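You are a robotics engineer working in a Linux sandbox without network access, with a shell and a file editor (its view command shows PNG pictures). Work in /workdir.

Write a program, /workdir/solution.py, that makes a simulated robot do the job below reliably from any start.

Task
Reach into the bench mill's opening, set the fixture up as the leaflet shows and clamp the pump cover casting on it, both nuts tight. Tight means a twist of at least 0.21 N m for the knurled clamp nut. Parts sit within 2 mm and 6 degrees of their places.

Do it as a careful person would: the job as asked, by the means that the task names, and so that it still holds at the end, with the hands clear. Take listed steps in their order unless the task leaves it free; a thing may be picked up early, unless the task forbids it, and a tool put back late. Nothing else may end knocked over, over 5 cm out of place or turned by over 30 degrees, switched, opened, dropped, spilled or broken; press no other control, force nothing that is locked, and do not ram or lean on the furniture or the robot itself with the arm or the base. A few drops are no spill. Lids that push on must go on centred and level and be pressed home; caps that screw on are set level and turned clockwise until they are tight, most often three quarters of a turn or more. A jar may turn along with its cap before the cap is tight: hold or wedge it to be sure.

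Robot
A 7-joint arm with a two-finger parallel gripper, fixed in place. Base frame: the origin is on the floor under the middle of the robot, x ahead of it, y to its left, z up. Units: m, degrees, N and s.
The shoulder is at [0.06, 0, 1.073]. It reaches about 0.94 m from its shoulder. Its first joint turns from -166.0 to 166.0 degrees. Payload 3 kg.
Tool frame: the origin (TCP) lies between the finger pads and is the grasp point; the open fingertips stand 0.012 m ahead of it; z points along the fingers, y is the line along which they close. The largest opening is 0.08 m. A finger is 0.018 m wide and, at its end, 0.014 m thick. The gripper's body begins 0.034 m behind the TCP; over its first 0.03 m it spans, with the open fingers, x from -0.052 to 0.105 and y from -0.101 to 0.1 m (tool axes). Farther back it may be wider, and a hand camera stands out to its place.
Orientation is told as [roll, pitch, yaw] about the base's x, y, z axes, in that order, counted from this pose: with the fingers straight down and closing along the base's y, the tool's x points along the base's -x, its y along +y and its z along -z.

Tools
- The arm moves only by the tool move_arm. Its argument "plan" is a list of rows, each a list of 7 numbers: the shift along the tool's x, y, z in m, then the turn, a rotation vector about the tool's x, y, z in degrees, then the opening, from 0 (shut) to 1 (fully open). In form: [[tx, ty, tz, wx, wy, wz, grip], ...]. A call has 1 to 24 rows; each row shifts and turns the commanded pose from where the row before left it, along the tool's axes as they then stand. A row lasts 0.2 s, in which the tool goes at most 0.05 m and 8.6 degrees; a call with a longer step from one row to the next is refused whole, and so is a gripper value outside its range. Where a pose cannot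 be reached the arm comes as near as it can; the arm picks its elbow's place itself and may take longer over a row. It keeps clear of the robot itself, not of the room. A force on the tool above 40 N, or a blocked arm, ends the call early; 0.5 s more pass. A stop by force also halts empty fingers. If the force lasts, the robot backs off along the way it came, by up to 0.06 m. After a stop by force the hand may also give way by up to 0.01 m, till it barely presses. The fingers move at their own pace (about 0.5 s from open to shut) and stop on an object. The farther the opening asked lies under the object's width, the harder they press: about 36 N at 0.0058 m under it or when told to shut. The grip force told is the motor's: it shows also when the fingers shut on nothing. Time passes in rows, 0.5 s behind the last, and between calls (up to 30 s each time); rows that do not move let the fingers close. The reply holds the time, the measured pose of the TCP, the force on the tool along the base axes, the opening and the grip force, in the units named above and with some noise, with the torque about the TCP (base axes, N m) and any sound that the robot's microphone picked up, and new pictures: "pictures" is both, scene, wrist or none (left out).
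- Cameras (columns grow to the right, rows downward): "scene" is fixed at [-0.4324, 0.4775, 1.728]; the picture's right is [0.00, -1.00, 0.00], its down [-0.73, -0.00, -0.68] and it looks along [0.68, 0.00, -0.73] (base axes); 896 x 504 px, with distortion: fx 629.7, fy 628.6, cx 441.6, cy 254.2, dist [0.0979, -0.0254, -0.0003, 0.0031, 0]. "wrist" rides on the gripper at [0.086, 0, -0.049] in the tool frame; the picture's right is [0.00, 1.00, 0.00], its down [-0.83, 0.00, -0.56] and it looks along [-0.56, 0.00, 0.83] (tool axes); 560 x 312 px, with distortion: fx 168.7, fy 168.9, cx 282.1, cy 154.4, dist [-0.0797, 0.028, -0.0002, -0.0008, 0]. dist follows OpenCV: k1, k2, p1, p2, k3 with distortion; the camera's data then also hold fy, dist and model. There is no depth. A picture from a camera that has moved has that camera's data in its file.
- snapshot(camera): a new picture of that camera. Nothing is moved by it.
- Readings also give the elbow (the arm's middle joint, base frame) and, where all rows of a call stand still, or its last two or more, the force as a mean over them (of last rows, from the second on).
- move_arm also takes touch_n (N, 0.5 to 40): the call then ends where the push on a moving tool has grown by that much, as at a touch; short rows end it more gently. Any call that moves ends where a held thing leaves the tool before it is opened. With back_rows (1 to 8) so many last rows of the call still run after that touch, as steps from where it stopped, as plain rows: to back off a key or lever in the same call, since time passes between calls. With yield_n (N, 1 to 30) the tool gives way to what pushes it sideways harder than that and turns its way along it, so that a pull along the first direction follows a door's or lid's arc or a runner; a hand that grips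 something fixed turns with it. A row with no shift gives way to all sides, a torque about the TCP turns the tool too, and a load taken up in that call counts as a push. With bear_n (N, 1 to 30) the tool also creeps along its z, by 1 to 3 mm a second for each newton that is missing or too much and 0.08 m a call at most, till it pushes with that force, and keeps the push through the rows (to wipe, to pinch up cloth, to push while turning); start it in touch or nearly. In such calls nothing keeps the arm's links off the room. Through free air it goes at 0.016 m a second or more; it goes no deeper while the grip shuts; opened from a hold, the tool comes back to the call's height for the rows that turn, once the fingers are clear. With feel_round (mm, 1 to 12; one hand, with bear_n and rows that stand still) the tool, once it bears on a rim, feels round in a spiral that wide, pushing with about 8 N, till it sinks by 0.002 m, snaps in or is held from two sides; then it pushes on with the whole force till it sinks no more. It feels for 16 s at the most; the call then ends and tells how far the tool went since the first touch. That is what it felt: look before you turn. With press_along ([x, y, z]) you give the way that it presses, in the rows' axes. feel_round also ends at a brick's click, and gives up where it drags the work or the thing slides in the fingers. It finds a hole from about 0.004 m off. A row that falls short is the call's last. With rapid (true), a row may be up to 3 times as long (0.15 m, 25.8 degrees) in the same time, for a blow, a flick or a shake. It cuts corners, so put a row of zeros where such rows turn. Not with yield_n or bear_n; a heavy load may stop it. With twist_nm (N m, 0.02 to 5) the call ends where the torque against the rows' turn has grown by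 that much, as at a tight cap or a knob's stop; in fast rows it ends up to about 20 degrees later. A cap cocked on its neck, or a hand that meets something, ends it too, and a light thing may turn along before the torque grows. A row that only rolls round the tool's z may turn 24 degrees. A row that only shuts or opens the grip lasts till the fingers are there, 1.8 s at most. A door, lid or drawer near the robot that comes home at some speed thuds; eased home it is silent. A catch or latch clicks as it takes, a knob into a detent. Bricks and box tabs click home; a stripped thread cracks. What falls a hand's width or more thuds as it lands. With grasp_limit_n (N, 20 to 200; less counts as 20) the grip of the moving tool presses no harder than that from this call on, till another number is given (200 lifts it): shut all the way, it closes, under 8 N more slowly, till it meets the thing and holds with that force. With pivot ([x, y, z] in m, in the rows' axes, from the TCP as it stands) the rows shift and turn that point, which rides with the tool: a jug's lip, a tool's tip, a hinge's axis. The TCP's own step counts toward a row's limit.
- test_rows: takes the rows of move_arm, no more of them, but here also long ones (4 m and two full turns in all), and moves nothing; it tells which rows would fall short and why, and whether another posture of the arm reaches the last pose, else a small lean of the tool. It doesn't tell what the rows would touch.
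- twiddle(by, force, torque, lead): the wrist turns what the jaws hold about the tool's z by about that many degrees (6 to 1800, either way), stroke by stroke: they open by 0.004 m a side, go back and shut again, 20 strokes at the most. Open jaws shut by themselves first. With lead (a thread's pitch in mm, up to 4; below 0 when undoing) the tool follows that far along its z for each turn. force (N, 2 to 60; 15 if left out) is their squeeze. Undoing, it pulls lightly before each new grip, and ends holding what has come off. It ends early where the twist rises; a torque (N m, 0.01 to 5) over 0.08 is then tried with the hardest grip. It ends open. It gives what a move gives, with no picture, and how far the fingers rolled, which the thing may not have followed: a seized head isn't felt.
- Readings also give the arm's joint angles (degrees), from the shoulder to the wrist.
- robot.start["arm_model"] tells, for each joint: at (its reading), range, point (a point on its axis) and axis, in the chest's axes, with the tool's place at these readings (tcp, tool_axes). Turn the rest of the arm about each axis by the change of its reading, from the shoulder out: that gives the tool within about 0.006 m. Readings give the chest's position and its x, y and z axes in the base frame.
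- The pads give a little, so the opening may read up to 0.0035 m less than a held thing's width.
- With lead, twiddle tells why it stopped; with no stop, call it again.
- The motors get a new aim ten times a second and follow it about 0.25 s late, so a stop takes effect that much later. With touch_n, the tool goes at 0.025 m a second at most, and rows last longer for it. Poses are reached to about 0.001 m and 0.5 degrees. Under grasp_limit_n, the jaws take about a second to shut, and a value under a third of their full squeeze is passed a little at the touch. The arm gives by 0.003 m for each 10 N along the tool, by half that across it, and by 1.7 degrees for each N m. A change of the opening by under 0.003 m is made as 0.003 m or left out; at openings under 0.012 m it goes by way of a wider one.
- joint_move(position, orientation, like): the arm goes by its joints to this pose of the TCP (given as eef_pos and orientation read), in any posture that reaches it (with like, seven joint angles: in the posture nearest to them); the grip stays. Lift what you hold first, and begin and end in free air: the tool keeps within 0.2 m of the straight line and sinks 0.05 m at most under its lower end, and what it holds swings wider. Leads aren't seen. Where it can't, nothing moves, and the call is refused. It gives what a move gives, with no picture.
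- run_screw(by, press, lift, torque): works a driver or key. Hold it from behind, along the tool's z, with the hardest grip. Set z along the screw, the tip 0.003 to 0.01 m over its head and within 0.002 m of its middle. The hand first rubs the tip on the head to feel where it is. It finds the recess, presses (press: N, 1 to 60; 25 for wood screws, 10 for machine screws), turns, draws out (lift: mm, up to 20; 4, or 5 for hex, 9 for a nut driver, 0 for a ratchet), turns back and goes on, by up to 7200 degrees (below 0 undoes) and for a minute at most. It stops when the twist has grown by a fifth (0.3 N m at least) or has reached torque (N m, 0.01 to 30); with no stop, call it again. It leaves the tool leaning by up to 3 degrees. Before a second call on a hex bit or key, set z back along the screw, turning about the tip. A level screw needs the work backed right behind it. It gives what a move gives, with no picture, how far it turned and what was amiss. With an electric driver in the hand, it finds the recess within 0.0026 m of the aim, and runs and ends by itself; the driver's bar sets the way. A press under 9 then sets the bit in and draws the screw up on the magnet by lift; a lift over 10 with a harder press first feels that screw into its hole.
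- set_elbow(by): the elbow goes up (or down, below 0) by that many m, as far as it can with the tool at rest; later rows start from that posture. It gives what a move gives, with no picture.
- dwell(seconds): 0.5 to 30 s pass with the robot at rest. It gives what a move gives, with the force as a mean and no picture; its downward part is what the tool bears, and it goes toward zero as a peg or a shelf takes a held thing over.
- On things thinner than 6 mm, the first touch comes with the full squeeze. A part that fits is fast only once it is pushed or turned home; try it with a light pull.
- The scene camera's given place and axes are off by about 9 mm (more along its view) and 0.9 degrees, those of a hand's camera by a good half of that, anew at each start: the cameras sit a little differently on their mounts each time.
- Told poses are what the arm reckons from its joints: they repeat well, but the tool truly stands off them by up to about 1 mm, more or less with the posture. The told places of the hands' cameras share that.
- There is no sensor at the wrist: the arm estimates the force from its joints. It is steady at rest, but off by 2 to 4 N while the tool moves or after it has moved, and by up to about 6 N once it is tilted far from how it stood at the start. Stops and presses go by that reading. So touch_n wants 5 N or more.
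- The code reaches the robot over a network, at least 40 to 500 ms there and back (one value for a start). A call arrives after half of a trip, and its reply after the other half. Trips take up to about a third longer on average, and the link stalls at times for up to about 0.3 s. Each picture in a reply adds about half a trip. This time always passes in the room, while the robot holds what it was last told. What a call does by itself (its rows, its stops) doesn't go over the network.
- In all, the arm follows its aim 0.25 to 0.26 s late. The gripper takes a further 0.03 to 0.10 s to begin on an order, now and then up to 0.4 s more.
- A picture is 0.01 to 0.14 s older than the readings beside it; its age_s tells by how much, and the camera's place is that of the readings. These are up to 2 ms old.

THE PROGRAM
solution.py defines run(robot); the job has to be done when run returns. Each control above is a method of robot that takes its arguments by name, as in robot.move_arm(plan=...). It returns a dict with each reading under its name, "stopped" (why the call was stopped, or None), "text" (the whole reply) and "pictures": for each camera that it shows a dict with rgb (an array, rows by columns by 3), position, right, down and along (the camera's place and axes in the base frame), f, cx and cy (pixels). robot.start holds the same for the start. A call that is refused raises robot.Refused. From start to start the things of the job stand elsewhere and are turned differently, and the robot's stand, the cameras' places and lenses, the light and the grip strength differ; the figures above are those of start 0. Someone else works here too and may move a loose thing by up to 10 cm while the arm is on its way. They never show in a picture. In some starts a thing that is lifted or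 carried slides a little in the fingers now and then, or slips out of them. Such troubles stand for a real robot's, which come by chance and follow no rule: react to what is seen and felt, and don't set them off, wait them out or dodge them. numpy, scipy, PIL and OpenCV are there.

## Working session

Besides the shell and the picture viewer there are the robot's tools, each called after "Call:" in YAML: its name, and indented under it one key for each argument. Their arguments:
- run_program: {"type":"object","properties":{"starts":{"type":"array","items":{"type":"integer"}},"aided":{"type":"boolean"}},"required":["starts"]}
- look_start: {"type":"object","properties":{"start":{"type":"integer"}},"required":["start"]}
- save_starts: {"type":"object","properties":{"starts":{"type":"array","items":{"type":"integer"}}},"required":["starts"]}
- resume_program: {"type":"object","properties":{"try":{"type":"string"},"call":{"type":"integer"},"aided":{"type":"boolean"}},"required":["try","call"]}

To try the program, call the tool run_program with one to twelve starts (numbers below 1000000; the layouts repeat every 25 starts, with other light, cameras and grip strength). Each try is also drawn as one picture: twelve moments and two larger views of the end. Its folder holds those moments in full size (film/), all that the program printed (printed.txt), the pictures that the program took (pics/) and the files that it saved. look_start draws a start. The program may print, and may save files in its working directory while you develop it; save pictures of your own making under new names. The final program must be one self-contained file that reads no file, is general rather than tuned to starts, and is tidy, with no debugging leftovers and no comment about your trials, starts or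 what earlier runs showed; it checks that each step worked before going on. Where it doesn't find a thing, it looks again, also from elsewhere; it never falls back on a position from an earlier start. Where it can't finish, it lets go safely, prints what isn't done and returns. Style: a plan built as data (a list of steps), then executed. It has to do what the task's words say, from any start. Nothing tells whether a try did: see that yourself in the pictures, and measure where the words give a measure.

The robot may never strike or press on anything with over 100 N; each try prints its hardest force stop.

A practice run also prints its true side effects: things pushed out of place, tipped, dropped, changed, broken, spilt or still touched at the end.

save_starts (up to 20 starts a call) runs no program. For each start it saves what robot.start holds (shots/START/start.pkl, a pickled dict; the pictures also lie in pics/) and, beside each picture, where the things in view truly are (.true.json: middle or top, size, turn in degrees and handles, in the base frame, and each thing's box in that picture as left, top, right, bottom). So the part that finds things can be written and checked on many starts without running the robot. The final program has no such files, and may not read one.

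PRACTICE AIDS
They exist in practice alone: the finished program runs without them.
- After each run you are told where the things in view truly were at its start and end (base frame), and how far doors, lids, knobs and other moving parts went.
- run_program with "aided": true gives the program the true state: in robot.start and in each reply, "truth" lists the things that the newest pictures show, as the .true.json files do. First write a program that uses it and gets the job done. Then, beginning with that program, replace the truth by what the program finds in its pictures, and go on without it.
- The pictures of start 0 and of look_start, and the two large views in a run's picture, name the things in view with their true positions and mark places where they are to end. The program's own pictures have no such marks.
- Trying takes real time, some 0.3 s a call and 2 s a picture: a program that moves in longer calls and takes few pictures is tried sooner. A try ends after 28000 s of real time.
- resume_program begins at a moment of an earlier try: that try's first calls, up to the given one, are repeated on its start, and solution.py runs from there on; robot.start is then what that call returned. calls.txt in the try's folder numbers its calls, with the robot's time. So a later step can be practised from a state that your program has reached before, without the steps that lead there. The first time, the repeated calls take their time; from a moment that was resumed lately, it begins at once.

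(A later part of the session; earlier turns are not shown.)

```bash
cd /workdir; ls; wc -l dev/src/*.py dev/x_*.py
```

```text
dev
pics
runs
shots
solution.py
start0
v
   17 dev/src/a_head.py
   24 dev/src/b_model.py
  106 dev/src/c_geom.py
   85 dev/src/d_arm.py
  165 dev/src/e_world.py
  201 dev/src/f_camera.py
  116 dev/src/g_shapes.py
  263 dev/src/g_vision.py
  243 dev/src/h_hand.py
   74 dev/src/i_stock.py
  175 dev/src/j_grasp.py
  141 dev/src/k_work.py
  168 dev/src/l_job.py
   33 dev/x_collect.py
   37 dev/x_e1.py
   14 dev/x_e2.py
   37 dev/x_e3.py
   41 dev/x_log.py
   27 dev/x_run.py
   49 dev/x_shape.py
 2016 total
```

```bash
cd /workdir/dev; cat src/a_head.py src/b_model.py src/c_geom.py src/d_arm.py src/e_world.py
```

```text
"""Sets up the pump cover fixture in the bench mill and clamps the casting on it.

All poses are 4 x 4 matrices in the station frame: its origin is on the floor under
the point midway between the fixture's studs, x points into the mill, y to the left.
A part's own frame has its origin in the middle of its foot and z along its axis.
"""
from dataclasses import dataclass, field
from functools import cached_property, lru_cache
from itertools import product

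import cv2
import numpy as np
from scipy import ndimage
from scipy.optimize import least_squares
from scipy.spatial import ConvexHull, cKDTree
from scipy.spatial.transform import Rotation

# ---------------------------------------------------------------- the station

BENCH_Z, BOARD_Z, LIP_Z, PLATE_Z, STUD_TOP = 0.730, 0.745, 0.790, 0.835, 0.8895
BENCH_FRONT, BENCH_RIGHT = -0.257, -0.43
MILL_FRONT, MILL_SIDE, WALL = -0.155, 0.205, 0.010
MILL_LEVELS = [((MILL_FRONT, 0.5), MILL_SIDE, LIP_Z), ((-0.096, 0.08), 0.172, 0.815),
               ((-0.076, 0.06), 0.146, PLATE_Z)]
WALL_PROFILE = [(-0.155, 0.73), (-0.155, 0.804), (0.085, 0.861), (0.14, 0.97), (0.17, 1.2), (0.17, 1.6)]
LEAFLET_FOOT = [(0.205, 0.245), (0.105, 0.655)]
LEAFLET_RISE = (0.130, 0.032, 0.275)
PAD_HOLES = [(0.0, 0.051), (0.0, -0.051), (-0.045, 0.0)]
PIN_HOLES = [(-0.036, 0.036), (-0.036, -0.036)]
POST_HOLES = [(0.0, 0.116), (0.0, -0.116)]
STUDS = [(0.0, 0.086), (0.0, -0.086)]
RINGS = np.array([(x, y, PLATE_Z + 0.0007) for x, y in PAD_HOLES + PIN_HOLES + POST_HOLES])
RING_RADII = (0.0053, 0.011)
WASHER_PEGS = [(-0.0856, 0.03, 0.023), (-0.0856, -0.03, 0.023)]

# ---------------------------------------------------------------- the robot

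STRAIGHT_ELBOW = 28.0
FULL_OPENING = 0.08
FINGERTIP = 0.012

# ---------------------------------------------------------------- geometry

X, Y, Z = np.eye(3)
FINGERS_DOWN = np.diag([-1.0, 1.0, -1.0, 1.0])
SQUARE = np.array([(1, 1), (1, -1), (-1, -1), (-1, 1)])


class Trouble(Exception):
    """A step went wrong in a way that a fresh look may mend."""


class Lost(Trouble):
    """A part is not where it was believed to be."""


class GiveUp(Exception):
    """The job cannot be finished."""


def unit(v):
    v = np.asarray(v, float)
    return v / np.maximum(np.linalg.norm(v, axis=-1, keepdims=True), 1e-12)


def shift(x, y=None, z=None):
    pose = np.eye(4)
    pose[:3, 3] = x if y is None else (x, y, z)
    return pose


def turn(axis, degrees):
    return twist(np.radians(degrees) * unit(axis))


def twist(rotvec):
    pose = np.eye(4)
    pose[:3, :3] = cv2.Rodrigues(np.asarray(rotvec, float))[0]
    return pose


def inverse(pose):
    out = np.eye(4)
    out[:3, :3] = pose[:3, :3].T
    out[:3, 3] = -pose[:3, :3].T @ pose[:3, 3]
    return out


def apply(pose, points):
    return np.asarray(points, float) @ pose[:3, :3].T + pose[:3, 3]


def rotvec_of(pose):
    return Rotation.from_matrix(pose[:3, :3]).as_rotvec()


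def angle_between(a, b):
    return float(np.degrees(np.arccos(np.clip(unit(a) @ unit(b), -1, 1))))


def lean_of(pose):
    """How far a part's axis leans from upright, in degrees."""
    return angle_between(pose[:3, 2], Z)


def heading_of(v):
    return float(np.degrees(np.arctan2(v[1], v[0])))


def gap_between(a, b):
    """Distance and angle from one pose to another."""
    step = inverse(a) @ b
    return np.linalg.norm(step[:3, 3]), np.degrees(np.linalg.norm(rotvec_of(step)))


def between(a, b, count):
    """Poses on the straight way from a (left out) to b."""
    spin = rotvec_of(inverse(a) @ b)
    return [shift((b[:3, 3] - a[:3, 3]) * k / count) @ a @ twist(spin * k / count)
            for k in range(1, count + 1)]


def hand_at(point, yaw=0.0, pitch=0.0):
    """Fingers down at a point; a positive pitch raises the hand camera's side."""
    return shift(point) @ turn(Z, yaw) @ turn(Y, pitch) @ FINGERS_DOWN


def circle(radius, z=0.0, count=24, centre=(0.0, 0.0)):
    a = np.arange(count) * 2 * np.pi / count
    return np.c_[centre[0] + radius * np.cos(a), centre[1] + radius * np.sin(a),
                 np.full(count, z)]


def along_path(corners, step, closed=False):
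    """Points at most a step apart along a polyline."""
    corners = np.asarray(corners, float)
    ends = np.roll(corners, -1, 0) if closed else corners[1:]
    runs = [np.linspace(a, b, int(np.linalg.norm(b - a) / step) + 1, endpoint=False)
            for a, b in zip(corners, ends)]
    return np.vstack(runs + ([] if closed else [corners[-1:]]))


def box_distance(points, centre, half):
    d = np.abs(points - centre) - half
    return np.sqrt((np.maximum(d, 0) ** 2).sum(-1)) + np.minimum(d.max(-1), 0)


# ---------------------------------------------------------------- the arm's model

class Arm:
    """Kinematics and a model of spheres for the links, from the robot's arm model."""

    def __init__(self, start):
        model = start["arm_model"]
        self.chest = shift(start["chest position"])
        self.chest[:3, :3] = np.array(start["chest axes"]).T
        self.zero = np.array(model["at"], float)
        self.low, self.high = np.array(model["range"], float).T
        self.points = np.array(model["point"], float)
        self.axes = unit(model["axis"])
        self.tool = shift(model["tcp"])
        self.tool[:3, :3] = Rotation.from_matrix(np.array(model["tool_axes"]).T).as_matrix()
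        self.base = np.eye(4)
        elbow, wrist, across = self.points[3], self.points[5], self.axes[5]
        spheres = [(3, elbow, 0.1), (4, wrist, 0.058), (4, wrist + 0.07 * across, 0.06)]
        spheres += [(3, elbow + (wrist - elbow) * k, 0.09) for k in (0.2, 0.4)]
        spheres += [(4, elbow + (wrist - elbow) * k + 0.05 * across, 0.065) for k in (0.6, 0.8)]
        spheres += [(5, apply(self.tool, [0, 0, -z]), 0.05) for z in (0.15, 0.18, 0.21, 0.24)]
        self.sphere_links, self.sphere_centres, self.radii = map(np.array, zip(*spheres))

    @property
    def shoulder(self):
        return apply(self.base @ self.chest, self.points[0])

    def links(self, joints):
        """For each posture, how each link has moved from the model's readings."""
        angles = np.radians(np.atleast_2d(joints) - self.zero)
        out = np.zeros((len(angles), 7, 4, 4))
        chain = self.base @ self.chest
        for j, (axis, point) in enumerate(zip(self.axes, self.points)):
            cross = np.cross(np.eye(3), axis)
            a = angles[:, j, None, None]
            step = np.tile(np.eye(4), (len(angles), 1, 1))
            step[:, :3, :3] += np.sin(a) * cross + (1 - np.cos(a)) * cross @ cross
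            step[:, :3, 3] = point - step[:, :3, :3] @ point
            out[:, j] = chain = chain @ step
        return out

    def tools(self, joints):
        return self.links(joints)[:, 6] @ self.tool

    def spheres(self, joints):
        links = self.links(joints)[:, self.sphere_links]
        return np.einsum("nsij,sj->nsi", links[..., :3, :3], self.sphere_centres) + links[..., :3, 3]

    def first_guess(self, poses):
        local = inverse(self.base @ self.chest) @ poses
        flange = local[:, :3, 3] - 0.15 * local[:, :3, 2] - self.points[0]
        swing = np.degrees(np.arctan2(flange[:, 1], flange[:, 0]))
        yaw = np.degrees(np.arctan2(-local[:, 0, 1], local[:, 1, 1]))
        middle = (self.low[6] + self.high[6]) / 2
        guess = np.tile([0.0, 20, 0, 120, 0, 45, 0], (len(poses), 1))
        guess[:, 0] = swing
        guess[:, 6] = (swing - yaw - middle + 180) % 360 - 180 + middle
        return guess

    def solve(self, poses, guess=None, rounds=40):
        """Elbow-up joint angles for tool poses, and each one's room to its joint limits."""
        poses = np.asarray(poses).reshape(-1, 4, 4)
        joints = self.first_guess(poses) if guess is None else np.tile(guess, (len(poses), 1))
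        weight = np.array([1, 1, 1, 0.3, 0.3, 0.3])
        for k in range(rounds + 1):
            links = self.links(joints)
            tool = links[:, 6] @ self.tool
            spin = Rotation.from_matrix(poses[:, :3, :3] @ tool[:, :3, :3].swapaxes(1, 2))
            error = np.c_[poses[:, :3, 3] - tool[:, :3, 3], spin.as_rotvec()] * weight
            if k == rounds:
                break
            axes = np.einsum("njab,jb->nja", links[..., :3, :3], self.axes)
            points = np.einsum("njab,jb->nja", links[..., :3, :3], self.points) + links[..., :3, 3]
            jacobian = np.dstack([np.cross(axes, tool[:, None, :3, 3] - points), axes]) * weight
            wish = np.radians(joints) * [0, 0, -0.5, 0, -0.1, 0, 0] * (k < rounds - 8)
            square = jacobian.swapaxes(1, 2) @ jacobian + 2e-4 * np.eye(6)
            rest = error - np.einsum("nja,nj->na", jacobian, wish)
            step = np.degrees(wish + (jacobian @ np.linalg.solve(square, rest[..., None]))[..., 0])
            step *= np.minimum(1, 15 / (np.abs(step).max(1, keepdims=True) + 1e-9))
            joints = np.clip(joints + step, self.low, self.high)
        room = np.minimum(joints - self.low, self.high - joints)
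        room[:, 3] = np.minimum(room[:, 3], joints[:, 3] - STRAIGHT_ELBOW)
        return joints, np.where(np.linalg.norm(error, axis=1) < 0.001, room.min(1), -1.0)


# ---------------------------------------------------------------- what is in the way

def hull_planes(corners):
    """Rows (normal, offset) of a convex solid, negative inside."""
    return np.unique(ConvexHull(corners).equations.round(7), axis=0)


class Solids:
    """Convex solids, each given by its planes."""

    def __init__(self, solids):
        self.each = list(solids)
        self.planes = np.vstack(self.each).astype(np.float32)
        self.firsts = np.cumsum([0] + [len(planes) for planes in self.each[:-1]])

    def heights(self, points):
        return self.planes[:, :3] @ np.float32(points).reshape(-1, 3).T + self.planes[:, 3:]

    def largest(self, values):
        return np.array([v.max(0) for v in np.split(values, self.firsts[1:])])

    def distance(self, points):
        """From points to the nearest solid; negative inside."""
        return self.largest(self.heights(points)).min(0).reshape(np.shape(points)[:-1])

    def hide(self, eye, points):
        """For each point, whether the straight line to it from the eye cuts a solid."""
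        near, far = self.heights(eye) + 0.0002, self.heights(points) + 0.0002
        crossing = near / np.where(near == far, 1e-9, near - far)
        enters = np.where(near > 0, np.where(far < 0, crossing, 2), 0)
        leaves = np.where((near <= 0) & (far > 0), crossing, 1)
        return (self.largest(enters) < -self.largest(-leaves)).any(0)


def moved_planes(planes, pose):
    return planes @ inverse(pose)


def box_corners(xs, ys, zs):
    return np.array([(x, y, z) for x in xs for y in ys for z in zs])


def box_edges(centre, half, step):
    corners = box_corners((-1, 1), (-1, 1), (-1, 1))
    pairs = [(a, b) for a in corners for b in corners if (b - a).sum() == 2 == abs(b - a).sum()]
    return np.vstack([along_path([centre + a * half, centre + b * half], step) for a, b in pairs])


def hand_boxes(opening):
    """The gripper as boxes (pose, half sizes) in the tool frame; the finger pads come first."""
    g = opening / 2
    spans = [((-0.009, 0.009), (s * g, s * (g + 0.0145)), (-0.007, FINGERTIP)) for s in (1, -1)]
    spans += [((-0.0105, 0.0105), (s * (g + a), s * (g + b)), zs) for s in (1, -1) for a, b, zs in
              [(0.009, 0.021, (-0.015, -0.006)), (0.012, 0.0265, (-0.036, -0.015))]]
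    spans += [((-0.021, 0.021), (-0.101, 0.101), (-0.055, -0.034)),
              ((-0.027, 0.027), (-0.104, 0.104), (-0.080, -0.055)),
              ((-0.032, 0.032), (-0.104, 0.104), (-0.115, -0.080)),
              ((-0.053, -0.020), (-0.018, 0.018), (-0.093, -0.0435)),
              ((-0.042, 0.042), (-0.090, 0.090), (-0.155, -0.115)),
              ((0.030, 0.075), (-0.007, 0.007), (-0.112, -0.080))]
    boxes = [(shift(np.mean(s, 1)), np.abs(np.diff(s)[:, 0]) / 2) for s in spans]
    return boxes + [(shift(0.099, 0, -0.074) @ turn(Y, -34), np.array([0.0135, 0.016, 0.016]))]


@lru_cache(maxsize=None)
def hand_points(opening):
    return np.unique(np.vstack([apply(pose, box_edges(0, half, 0.03))
                                for pose, half in hand_boxes(opening)]).round(5), axis=0)


class World:
    """The furniture as convex solids, the boards, and the parts as last seen."""

    def __init__(self):
        self.boards = []
        self.parts = []
        solids = [box_corners((BENCH_FRONT, 0.6), (-1.5, 0.9), (0.6, BENCH_Z)),
                  box_corners((0.5, 0.6), (-1.5, 1.5), (0.0, 2.0)),
                  box_corners((0.185, 0.5), (-0.41, -0.235), (BENCH_Z, 0.765))]
        self.fixed = [hull_planes(corners)
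                      for corners in solids + self.mill_solids() + [self.leaflet_solid()]]
        rims = [along_path([(x, s * y, z) for x, z in WALL_PROFILE[:5]], 0.006)
                for s in (1, -1) for y in (MILL_SIDE, MILL_SIDE - WALL)]
        rims.append(along_path([(MILL_FRONT, s * MILL_SIDE, LIP_Z) for s in (1, -1)], 0.006))
        rims += [circle(0.004, z, 6, xy) for xy in STUDS for z in np.arange(STUD_TOP, PLATE_Z, -0.006)]
        self.rims = np.vstack(rims)
        self.rebuild()

    @staticmethod
    def mill_solids():
        sides = (-MILL_SIDE, MILL_SIDE)
        solids = [box_corners(xs, (-y, y), (BENCH_Z, z)) for xs, y, z in MILL_LEVELS]
        solids.append(box_corners((0.17, 0.5), sides, (0.93, 1.6)))
        solids += [np.vstack([circle(0.004, z, 6, xy) for z in (PLATE_Z, STUD_TOP)]) for xy in STUDS]
        for s in (1, -1):
            for edge in (WALL_PROFILE[:3], WALL_PROFILE[2:5]):
                outline = edge + [(0.5, edge[-1][1]), (0.5, BENCH_Z), (edge[0][0], BENCH_Z)]
                solids.append(np.array([(x, s * y, z) for x, z in outline
                                        for y in (MILL_SIDE, MILL_SIDE - WALL)]))
        return solids

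    @staticmethod
    def leaflet_solid():
        foot = np.c_[LEAFLET_FOOT, [BENCH_Z] * 2] - 0.01 * X
        return np.vstack([foot, foot + LEAFLET_RISE, foot + np.multiply(LEAFLET_RISE, (2, 2, 0))])

    def rebuild(self):
        """Takes in the boards' present poses."""
        self.solids = Solids(self.fixed + [board.planes()[0] for board in self.boards])
        self.pegs = [apply(board.pose, peg) for board in self.boards if board.shape is LEFT_BOARD
                     for peg in WASHER_PEGS]
        self.edges = np.vstack([self.rims] + [board.points() for board in self.boards]
                               + [peg + circle(0.004, 0.004, 6) for peg in self.pegs])

    def distance(self, points):
        return self.solids.distance(points)

    def floor_under(self, points):
        """Height of the level surface under each point."""
        x, y = np.moveaxis(np.asarray(points)[..., :2], -1, 0)
        z = np.full(x.shape, BENCH_Z)
        for board in self.boards:
            z[board.distance(np.stack([x, y, np.full(x.shape, BOARD_Z - 0.005)], -1)) < 0] = BOARD_Z
        for xs, half_width, height in MILL_LEVELS:
            z[(x > xs[0]) & (x < xs[1]) & (np.abs(y) < half_width)] = height
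        return z

    def cloud(self, without=()):
        return np.vstack([self.edges] + [p.points() for p in self.parts if p not in without])

    def hand_room(self, poses, opening, without=(), reach=0.03):
        """For each tool pose, the gripper's distance from everything, capped at reach."""
        poses = np.asarray(poses).reshape(-1, 4, 4)
        own = hand_points(round(opening, 3))
        room = self.distance(own @ poses[:, :3, :3].swapaxes(1, 2) + poses[:, None, :3, 3]).min(1)
        room = np.minimum(room, reach)
        cloud = self.cloud(without)
        for k in np.flatnonzero(room > 0):
            room[k] = min(room[k], hand_distance(apply(inverse(poses[k]), cloud), opening, reach))
        return room

    def part_room(self, part, poses, without=()):
        """For each pose of a part, its distance from the furniture and the other parts."""
        poses = np.asarray(poses).reshape(-1, 4, 4)
        points = part.shape.points @ poses[:, :3, :3].swapaxes(1, 2) + poses[:, None, :3, 3]
        others = cKDTree(self.cloud((part, *without))).query(points, distance_upper_bound=0.05)[0]
        return np.minimum(self.distance(points), others - 0.002).min(1)


@lru_cache(maxsize=None)
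def stacked_hand_boxes(opening):
    poses, halves = zip(*hand_boxes(opening))
    return np.array([inverse(p) for p in poses]), np.array(halves)[:, None]


def hand_distance(points, opening, reach):
    """Least distance from points in the tool frame to the gripper."""
    near = points[box_distance(points, (0.034, 0, -0.072), (0.088, 0.104, 0.084)) < reach]
    if not len(near):
        return reach
    frames, halves = stacked_hand_boxes(round(opening, 3))
    local = near @ frames[:, :3, :3].swapaxes(1, 2) + frames[:, None, :3, 3]
    return min(reach, box_distance(local, 0, halves).min())
```

```bash
cd /workdir/dev; cat src/f_camera.py src/g_shapes.py
```

```text
# ---------------------------------------------------------------- pictures and the fixture plate

def read(image, pixels, quality=cv2.INTER_LINEAR):
    pixels = np.float32(pixels)
    return cv2.remap(image, pixels[..., 0], pixels[..., 1], quality)


def ramp(values, zero, one):
    return np.float32(np.clip((values - zero) / (one - zero), 0, 1))


class View:
    """A picture and its camera, whose pose follows the rig's calibration."""

    def __init__(self, picture, rig, on_hand=True):
        self.rgb = np.asarray(picture["rgb"], np.float32)
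        self.size = np.array(self.rgb.shape[1::-1])
        self.focal = np.array([picture["f"], picture.get("fy", picture["f"])])
        self.centre = np.array([picture["cx"], picture["cy"]])
        self.dist = np.array(picture.get("dist", np.zeros(5)), float)
        axes = np.array([picture["right"], picture["down"], picture["along"]]).T
        self.told = shift(picture["position"])
        self.told[:3, :3] = Rotation.from_matrix(axes).as_matrix()
        self.rig, self.on_hand = rig, on_hand
        self.opening = FULL_OPENING

    @property
    def pose(self):
        return self.rig.base @ self.told @ (self.rig.camera_error if self.on_hand else np.eye(4))

    @property
    def eye(self):
        return self.pose[:3, 3]

    @property
    def tool(self):
        return self.rig.base @ self.told @ inverse(self.rig.told_mount)

    def project(self, points, pose=None):
        pose = self.pose if pose is None else pose
        local = (np.asarray(points, float) - pose[:3, 3]) @ pose[:3, :3]
        flat = local[..., :2] / np.maximum(local[..., 2:], 1e-4)
        x, y = flat[..., 0], flat[..., 1]
        k1, k2, p1, p2 = self.dist[:4]
        r2 = np.minimum(x * x + y * y, 6.0 if self.on_hand else 1.5)
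        radial = 1 + k1 * r2 + k2 * r2 * r2
        bent = np.stack([x * radial + 2 * p1 * x * y + p2 * (r2 + 2 * x * x),
                         y * radial + 2 * p2 * x * y + p1 * (r2 + 2 * y * y)], -1)
        return bent * self.focal + self.centre

    def rays(self, pixels):
        matrix = np.diag([*self.focal, 1.0])
        matrix[:2, 2] = self.centre
        flat = cv2.undistortPointsIter(np.asarray(pixels, float).reshape(-1, 1, 2), matrix,
                                       self.dist, None, None, (3, 40, 1e-8))[:, 0]
        return unit(np.c_[flat, np.ones(len(flat))] @ self.pose[:3, :3].T)

    def on_level(self, pixels, z):
        rays = self.rays(pixels)
        return self.eye + rays * ((z - self.eye[2]) / np.minimum(rays[:, 2:], -1e-6))

    def sample(self, image, points, quality=cv2.INTER_LINEAR):
        return read(image, self.project(points), quality)

    def frames(self, points, border=4):
        """Whether points fall within the picture."""
        pixels = self.project(points)
        ahead = unit(points - self.eye) @ self.pose[:3, 2] > 0.4
        return ahead & ((pixels > border) & (pixels < self.size - border)).all(-1)

    @cached_property
    def hand(self):
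        """The planes of the gripper's boxes, grown a little, as they stood for this picture."""
        return [moved_planes(np.c_[np.vstack([np.eye(3), -np.eye(3)]), -np.tile(half + grown, 2)],
                             self.tool @ pose)
                for (pose, half), grown in zip(hand_boxes(self.opening), [0.001] * 2 + [0.003] * 6)]

    @cached_property
    def slopes(self):
        """Colour gradients along columns and rows, in units of what stands out of the grain."""
        smooth = cv2.GaussianBlur(np.sqrt(self.rgb + 10), (0, 0), 0.6)
        slopes = np.array([cv2.Scharr(smooth, -1, *order) for order in ((1, 0), (0, 1))])
        return slopes / (3 * np.median(np.sqrt((slopes ** 2).sum((0, 3)))))

    @cached_property
    def inks(self):
        """For each colour of part, how well every pixel fits it, from 0 to 1."""
        colour = np.log(cv2.GaussianBlur(self.rgb, (0, 0), 0.8) + 12) - self.rig.bench_colour
        red, blue = colour[..., 0] - colour[..., 1], colour[..., 2] - colour[..., 1]
        light = colour.mean(2)
        neutral = ramp(blue, 0.03, 0.08) * ramp(red, 0.35, 0.2)
        brass, paint = ramp(blue, -0.15, -0.4), ramp(red, 0.4, 0.7)
        return {"brass": brass, "red": paint,
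                "black": np.maximum(neutral * ramp(light, 0.2, -0.3), ramp(light, -1.0, -1.4)),
                "grey": neutral * ramp(light, -1.2, -0.7),
                "white": ramp(red, 0.03, 0.06) * ramp(blue, -0.02, 0.01) * ramp(light, -0.3, 0.1),
                "steel": self.glints() * (1 - cv2.dilate(np.maximum(brass, paint), np.ones((9, 9))))}

    def glints(self):
        """Bare steel has no colour: it shows as small things with corners and highlights."""
        x, y = self.slopes
        xx, xy, yy = (cv2.GaussianBlur(p.sum(2), (0, 0), 2.5) for p in (x * x, x * y, y * y))
        corners = ramp(np.sqrt(np.maximum((xx + yy) / 2 - 1.1 * np.hypot((xx - yy) / 2, xy), 0)), 0.25, 1)
        ground = np.float32(cv2.medianBlur(np.uint8(self.rgb), 25))
        odd = cv2.GaussianBlur(np.sqrt(self.rgb + 10), (0, 0), 0.8) - np.sqrt(ground + 10)
        odd = np.maximum(ramp(odd.mean(2), 0.2, 1.2), ramp(np.linalg.norm(odd, axis=2), 0.4, 2) / 2)
        return (corners + 2 * odd * cv2.dilate(corners, np.ones((7, 7)))) / 3


@dataclass
class Rig:
    """Where the robot's base stands in the station, and how the hand camera truly sits."""
    told_mount: np.ndarray
    base: np.ndarray = field(default_factory=lambda: np.eye(4))
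    camera_error: np.ndarray = field(default_factory=lambda: np.eye(4))
    bench_colour: np.ndarray = None

    @property
    def mount(self):
        return self.told_mount @ self.camera_error


def level_grid(xs, ys, z):
    x, y = np.meshgrid(xs, ys, indexing="ij")
    return np.stack([x, y, np.full_like(x, z)], -1)


def find_plate(view, step=0.002):
    """How many of the plate's seven painted rings match at best, and the plate's pose."""
    grid = level_grid(np.arange(-1.0, 1.1, step), np.arange(-1.0, 1.0, step), PLATE_Z)
    grid[..., :2] += view.rig.base[:2, 3]
    image = np.log(view.sample(view.rgb, grid) + 25)
    radius = np.hypot(*np.meshgrid(*[np.arange(-8, 9) * step] * 2))
    paint, around = (radius > 0.0055) & (radius < 0.0105), (radius > 0.0125) & (radius < 0.0165)
    kernel = np.float32(paint / paint.sum() - around / around.sum())
    red, green, blue = cv2.split(cv2.filter2D(image, -1, kernel))
    rings = [np.minimum(red, (red + green) / 2 - blue), np.minimum(np.minimum(red, green), blue),
             np.minimum(red, red - green)]
    rings = [cv2.dilate(np.clip(r / 0.35, -0.3, 1), np.ones((3, 3))) for r in rings]
    maps = [rings[0]] * 3 + [rings[1]] * 2 + [rings[2]] * 2
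    seeds = np.argwhere((rings[0] > 0.5) & (red > 0.1))
    best = 0.0, np.eye(4)
    for yaw in np.arange(-180, 180, 1.5) if len(seeds) else ():
        offsets = np.round(apply(turn(Z, yaw), RINGS)[:, :2] / step).astype(int)
        for first in offsets[:3]:
            cells = np.clip(seeds[:, None] + offsets - first, 0, np.array(grid.shape[:2]) - 1)
            scores = sum(m[cells[:, k, 0], cells[:, k, 1]] for k, m in enumerate(maps))
            if scores.max() > best[0]:
                place = grid[0, 0, :2] + (seeds[scores.argmax()] - first) * step
                best = scores.max(), shift(*place, 0) @ turn(Z, yaw)
    return best


def peak(scores):
    """The best cell of a score map to a fraction of a cell, or None on the map's border."""
    i, j = np.unravel_index(scores.argmax(), scores.shape)
    if not (0 < i < scores.shape[0] - 1 and 0 < j < scores.shape[1] - 1):
        return None
    rows = scores[i - 1:i + 2, j], scores[i, j - 1:j + 2]
    return np.array([i, j]) + [(a - c) / min(2 * (a + c - 2 * b), -1e-9) for a, b, c in rows]


def find_ring(view, expected, search, step=0.00025):
    """The middle of the painted ring near a point of the plate, or None."""
    half, spare = int(0.015 / step), int(search / step)
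    offsets = np.arange(-half - spare, half + spare + 1) * step
    grid = level_grid(offsets, offsets, 0.0)
    patch = view.sample(np.ascontiguousarray(view.rgb[..., 0]), grid + expected, cv2.INTER_CUBIC)
    radius = np.linalg.norm(grid[spare:-spare, spare:-spare], axis=-1)
    ring = cv2.GaussianBlur(np.float32((radius > RING_RADII[0]) & (radius < RING_RADII[1])), (0, 0), 2)
    scores = cv2.matchTemplate(patch, ring, cv2.TM_CCOEFF_NORMED)
    cell = peak(scores)
    if cell is None or scores.max() < 0.8:
        return None
    return expected + np.r_[(cell - spare) * step, 0]


def calibrate(rig, views, searches=(0.014, 0.005, 0.002)):
    """Fits the base's place and the camera's mounting to the rings; gives rings used and error."""
    for search in searches:
        found = [(view, ring, find_ring(view, ring, search)) for view in views for ring in RINGS]
        seen = [(view, ring, view.project(at)) for view, ring, at in found if at is not None]
        if len(seen) < 3 * len(views):
            return len(seen), np.inf
        base = rig.base

        def adjust(x):
            rig.base = shift(*x[:2], 0) @ twist(x[2] * Z) @ base
            rig.camera_error = shift(x[3:6]) @ twist(x[6:9])

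        def misses(x):
            adjust(x)
            pixels = [view.project(ring) - pixel for view, ring, pixel in seen]
            return np.r_[np.concatenate(pixels), 30 * x[3:6], 15 * x[6:9]]

        start = np.r_[0, 0, 0, rig.camera_error[:3, 3], rotvec_of(rig.camera_error)]
        fit = least_squares(misses, start, loss="soft_l1", f_scale=0.3, x_scale=0.01)
        adjust(fit.x)
    return len(seen), float(np.median(np.abs(fit.fun)))


# ---------------------------------------------------------------- the parts' shapes

def drum(*profile):
    """A convex solid of revolution through rings given as (radius, height) in mm."""
    return np.vstack([circle(radius / 1000, z / 1000, 32) for radius, z in profile])


def slab(outline, thickness):
    """A convex prism on an outline given in mm."""
    return np.array([(x, y, z) for x, y in outline for z in (0, thickness)]) / 1000


def rib(heading):
    """One of the casting's ribs, which run down from its boss to its flange."""
    corners = [(r, y, z) for r, z in ((20, 8), (20, 23), (43, 9), (43, 8)) for y in (-1.5, 1.5)]
    return apply(turn(Z, heading), np.array(corners) / 1000)


def lump_edges(corners, step):
    """Rows (middle, span, one face's normal, the other's) for short pieces of a solid's edges."""
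    hull, rows = ConvexHull(corners), []
    for face, others in enumerate(hull.neighbors):
        for k, other in enumerate(others):
            normals = hull.equations[[face, other], :3]
            if other > face and normals[0] @ normals[1] < 0.9999:
                a, b = corners[np.delete(hull.simplices[face], k)]
                count = int(np.linalg.norm(b - a) / step) + 1
                rows += [(a + (b - a) * (n + 0.5) / count, (b - a) / count, *normals)
                         for n in range(count)]
    return np.array(rows)


def hole_edges(x, y, z, radius):
    """Rows like those of lump_edges for the mouth of a hole in a level face."""
    rim = circle(radius, z, 20, (x, y))
    normal = np.tile(Z if z else -Z, (20, 1))
    return np.stack([rim, (np.roll(rim, 1, 0) - np.roll(rim, -1, 0)) / 2, normal, normal], 1)


class Shape:
    """A part as convex lumps, of which the first `painted` ones show its colour.

    Grips are the stretches (bottom, top, width) that the fingers may take; holes are
    (x, y, z, radius); both are given in mm.
    """

    def __init__(self, name, colour, lumps, grips=(), holes=(), painted=2, spins=True):
        self.name, self.colour, self.lumps, self.spins = name, colour, lumps, spins
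        self.grips = np.array(grips) / 1000
        self.holes = np.reshape(holes, (-1, 4)) / 1000
        self.corners = np.vstack(lumps)
        self.height = self.corners[:, 2].max()
        self.middle = np.array([0, 0, self.height / 2])
        self.reach = np.linalg.norm(self.corners - self.middle, axis=1).max()
        self.solids = Solids(hull_planes(lump) for lump in lumps)
        self.painted = Solids(self.solids.each[:painted]) if painted else None
        pieces = [lump_edges(lump, max(0.002, self.reach / 20)) for lump in lumps]
        self.edges = np.vstack(pieces + [hole_edges(*hole) for hole in self.holes])
        order = np.arange(len(self.edges))
        self.edge_painted = order < sum(map(len, pieces[:painted]))
        self.edge_sharp = ((self.edges[:, 2] * self.edges[:, 3]).sum(1) < 0.7) | (
            order >= sum(map(len, pieces)))
        cells = np.round(self.edges[:, 0] / 0.004)
        self.points = self.edges[np.unique(cells, axis=0, return_index=True)[1], 0]


SPIGOT = drum((5, 0), (5, 10))
PAD = Shape("brass rest pad", "brass", [SPIGOT, drum((8, 10), (8, 24))], grips=[(10, 24, 16)])
PIN = Shape("locating pin", "steel",
            [SPIGOT, drum((7, 10), (7, 22)), drum((4.6, 22), (4.6, 37), (3, 41))],
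            grips=[(10, 22, 14), (22, 37, 9.3)], painted=0)
POST = Shape("heel post", "red",
             [drum((9, 10), (9, 32)), SPIGOT, drum((3.5, 32), (3.5, 39), (2.5, 41))],
             grips=[(10, 32, 18)], painted=1)
NUT = Shape("knurled clamp nut", "brass", [drum((8.2, 0), (8.2, 7)), drum((15, 7), (15, 19))],
            grips=[(7, 19, 30)], holes=[(0, 0, 0, 4.2), (0, 0, 19, 4.2)])
WASHER = Shape("thick washer", "steel", [drum((11.5, 0), (11.5, 5))],
               grips=[(0, 5, 23)], holes=[(0, 0, 5, 4.5)], painted=0)
CLAMP = Shape("strap clamp", "black",
              [slab([(-41, -12), (30.4, -12), (41, -8.2), (41, 8.2), (30.4, 12), (-41, 12)], 12)],
              grips=[(0, 12, 24)], holes=[(-29, 0, 0, 4), (-29, 0, 12, 4)], spins=False)
CASTING = Shape("pump cover casting", "grey",
                [slab([(-16.3, -64), (-42.5, -44.2), (-50.6, 0), (-42.7, 44), (-20.8, 62.1),
                       (19.4, 64), (35.1, 50.4), (46.2, 12.7), (39.5, -39.1), (20.8, -64.2)], 8),
                 drum((21, 8), (21, 30)), rib(30), rib(-30), rib(180)],
                grips=[(15, 30, 42)], spins=False,
                holes=[(-28.5, 36, 8, 5.1), (-28.5, -36, 8, 5.1), (0, 0, 30, 12.8)])
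LEFT_BOARD = Shape("parts board", "white", [slab(SQUARE * (125, 75), 15)], spins=False,
                   holes=[(x, y, 15, 5.3) for x, y in [(-25, 28), (-25, -28), (30, 28), (30, -28),
                                                       (85, 0), (85, 48), (85, -48)]])
RIGHT_BOARD = Shape("parts board", "white", [slab(SQUARE * (75, 75), 15)], spins=False)
KIT = {CASTING: 1, CLAMP: 2, NUT: 2, POST: 2, PAD: 3, WASHER: 2, PIN: 2}


@dataclass(eq=False)
class Part:
    shape: Shape
    pose: np.ndarray
    score: float = 0.0
    level: bool = False
    fitted: bool = False

    @property
    def middle(self):
        return apply(self.pose, self.shape.middle)

    def points(self):
        return apply(self.pose, self.shape.points)

    def distance(self, points):
        return self.shape.solids.distance(apply(inverse(self.pose), points))

    def planes(self):
        return [moved_planes(planes, self.pose) for planes in self.shape.solids.each]
```

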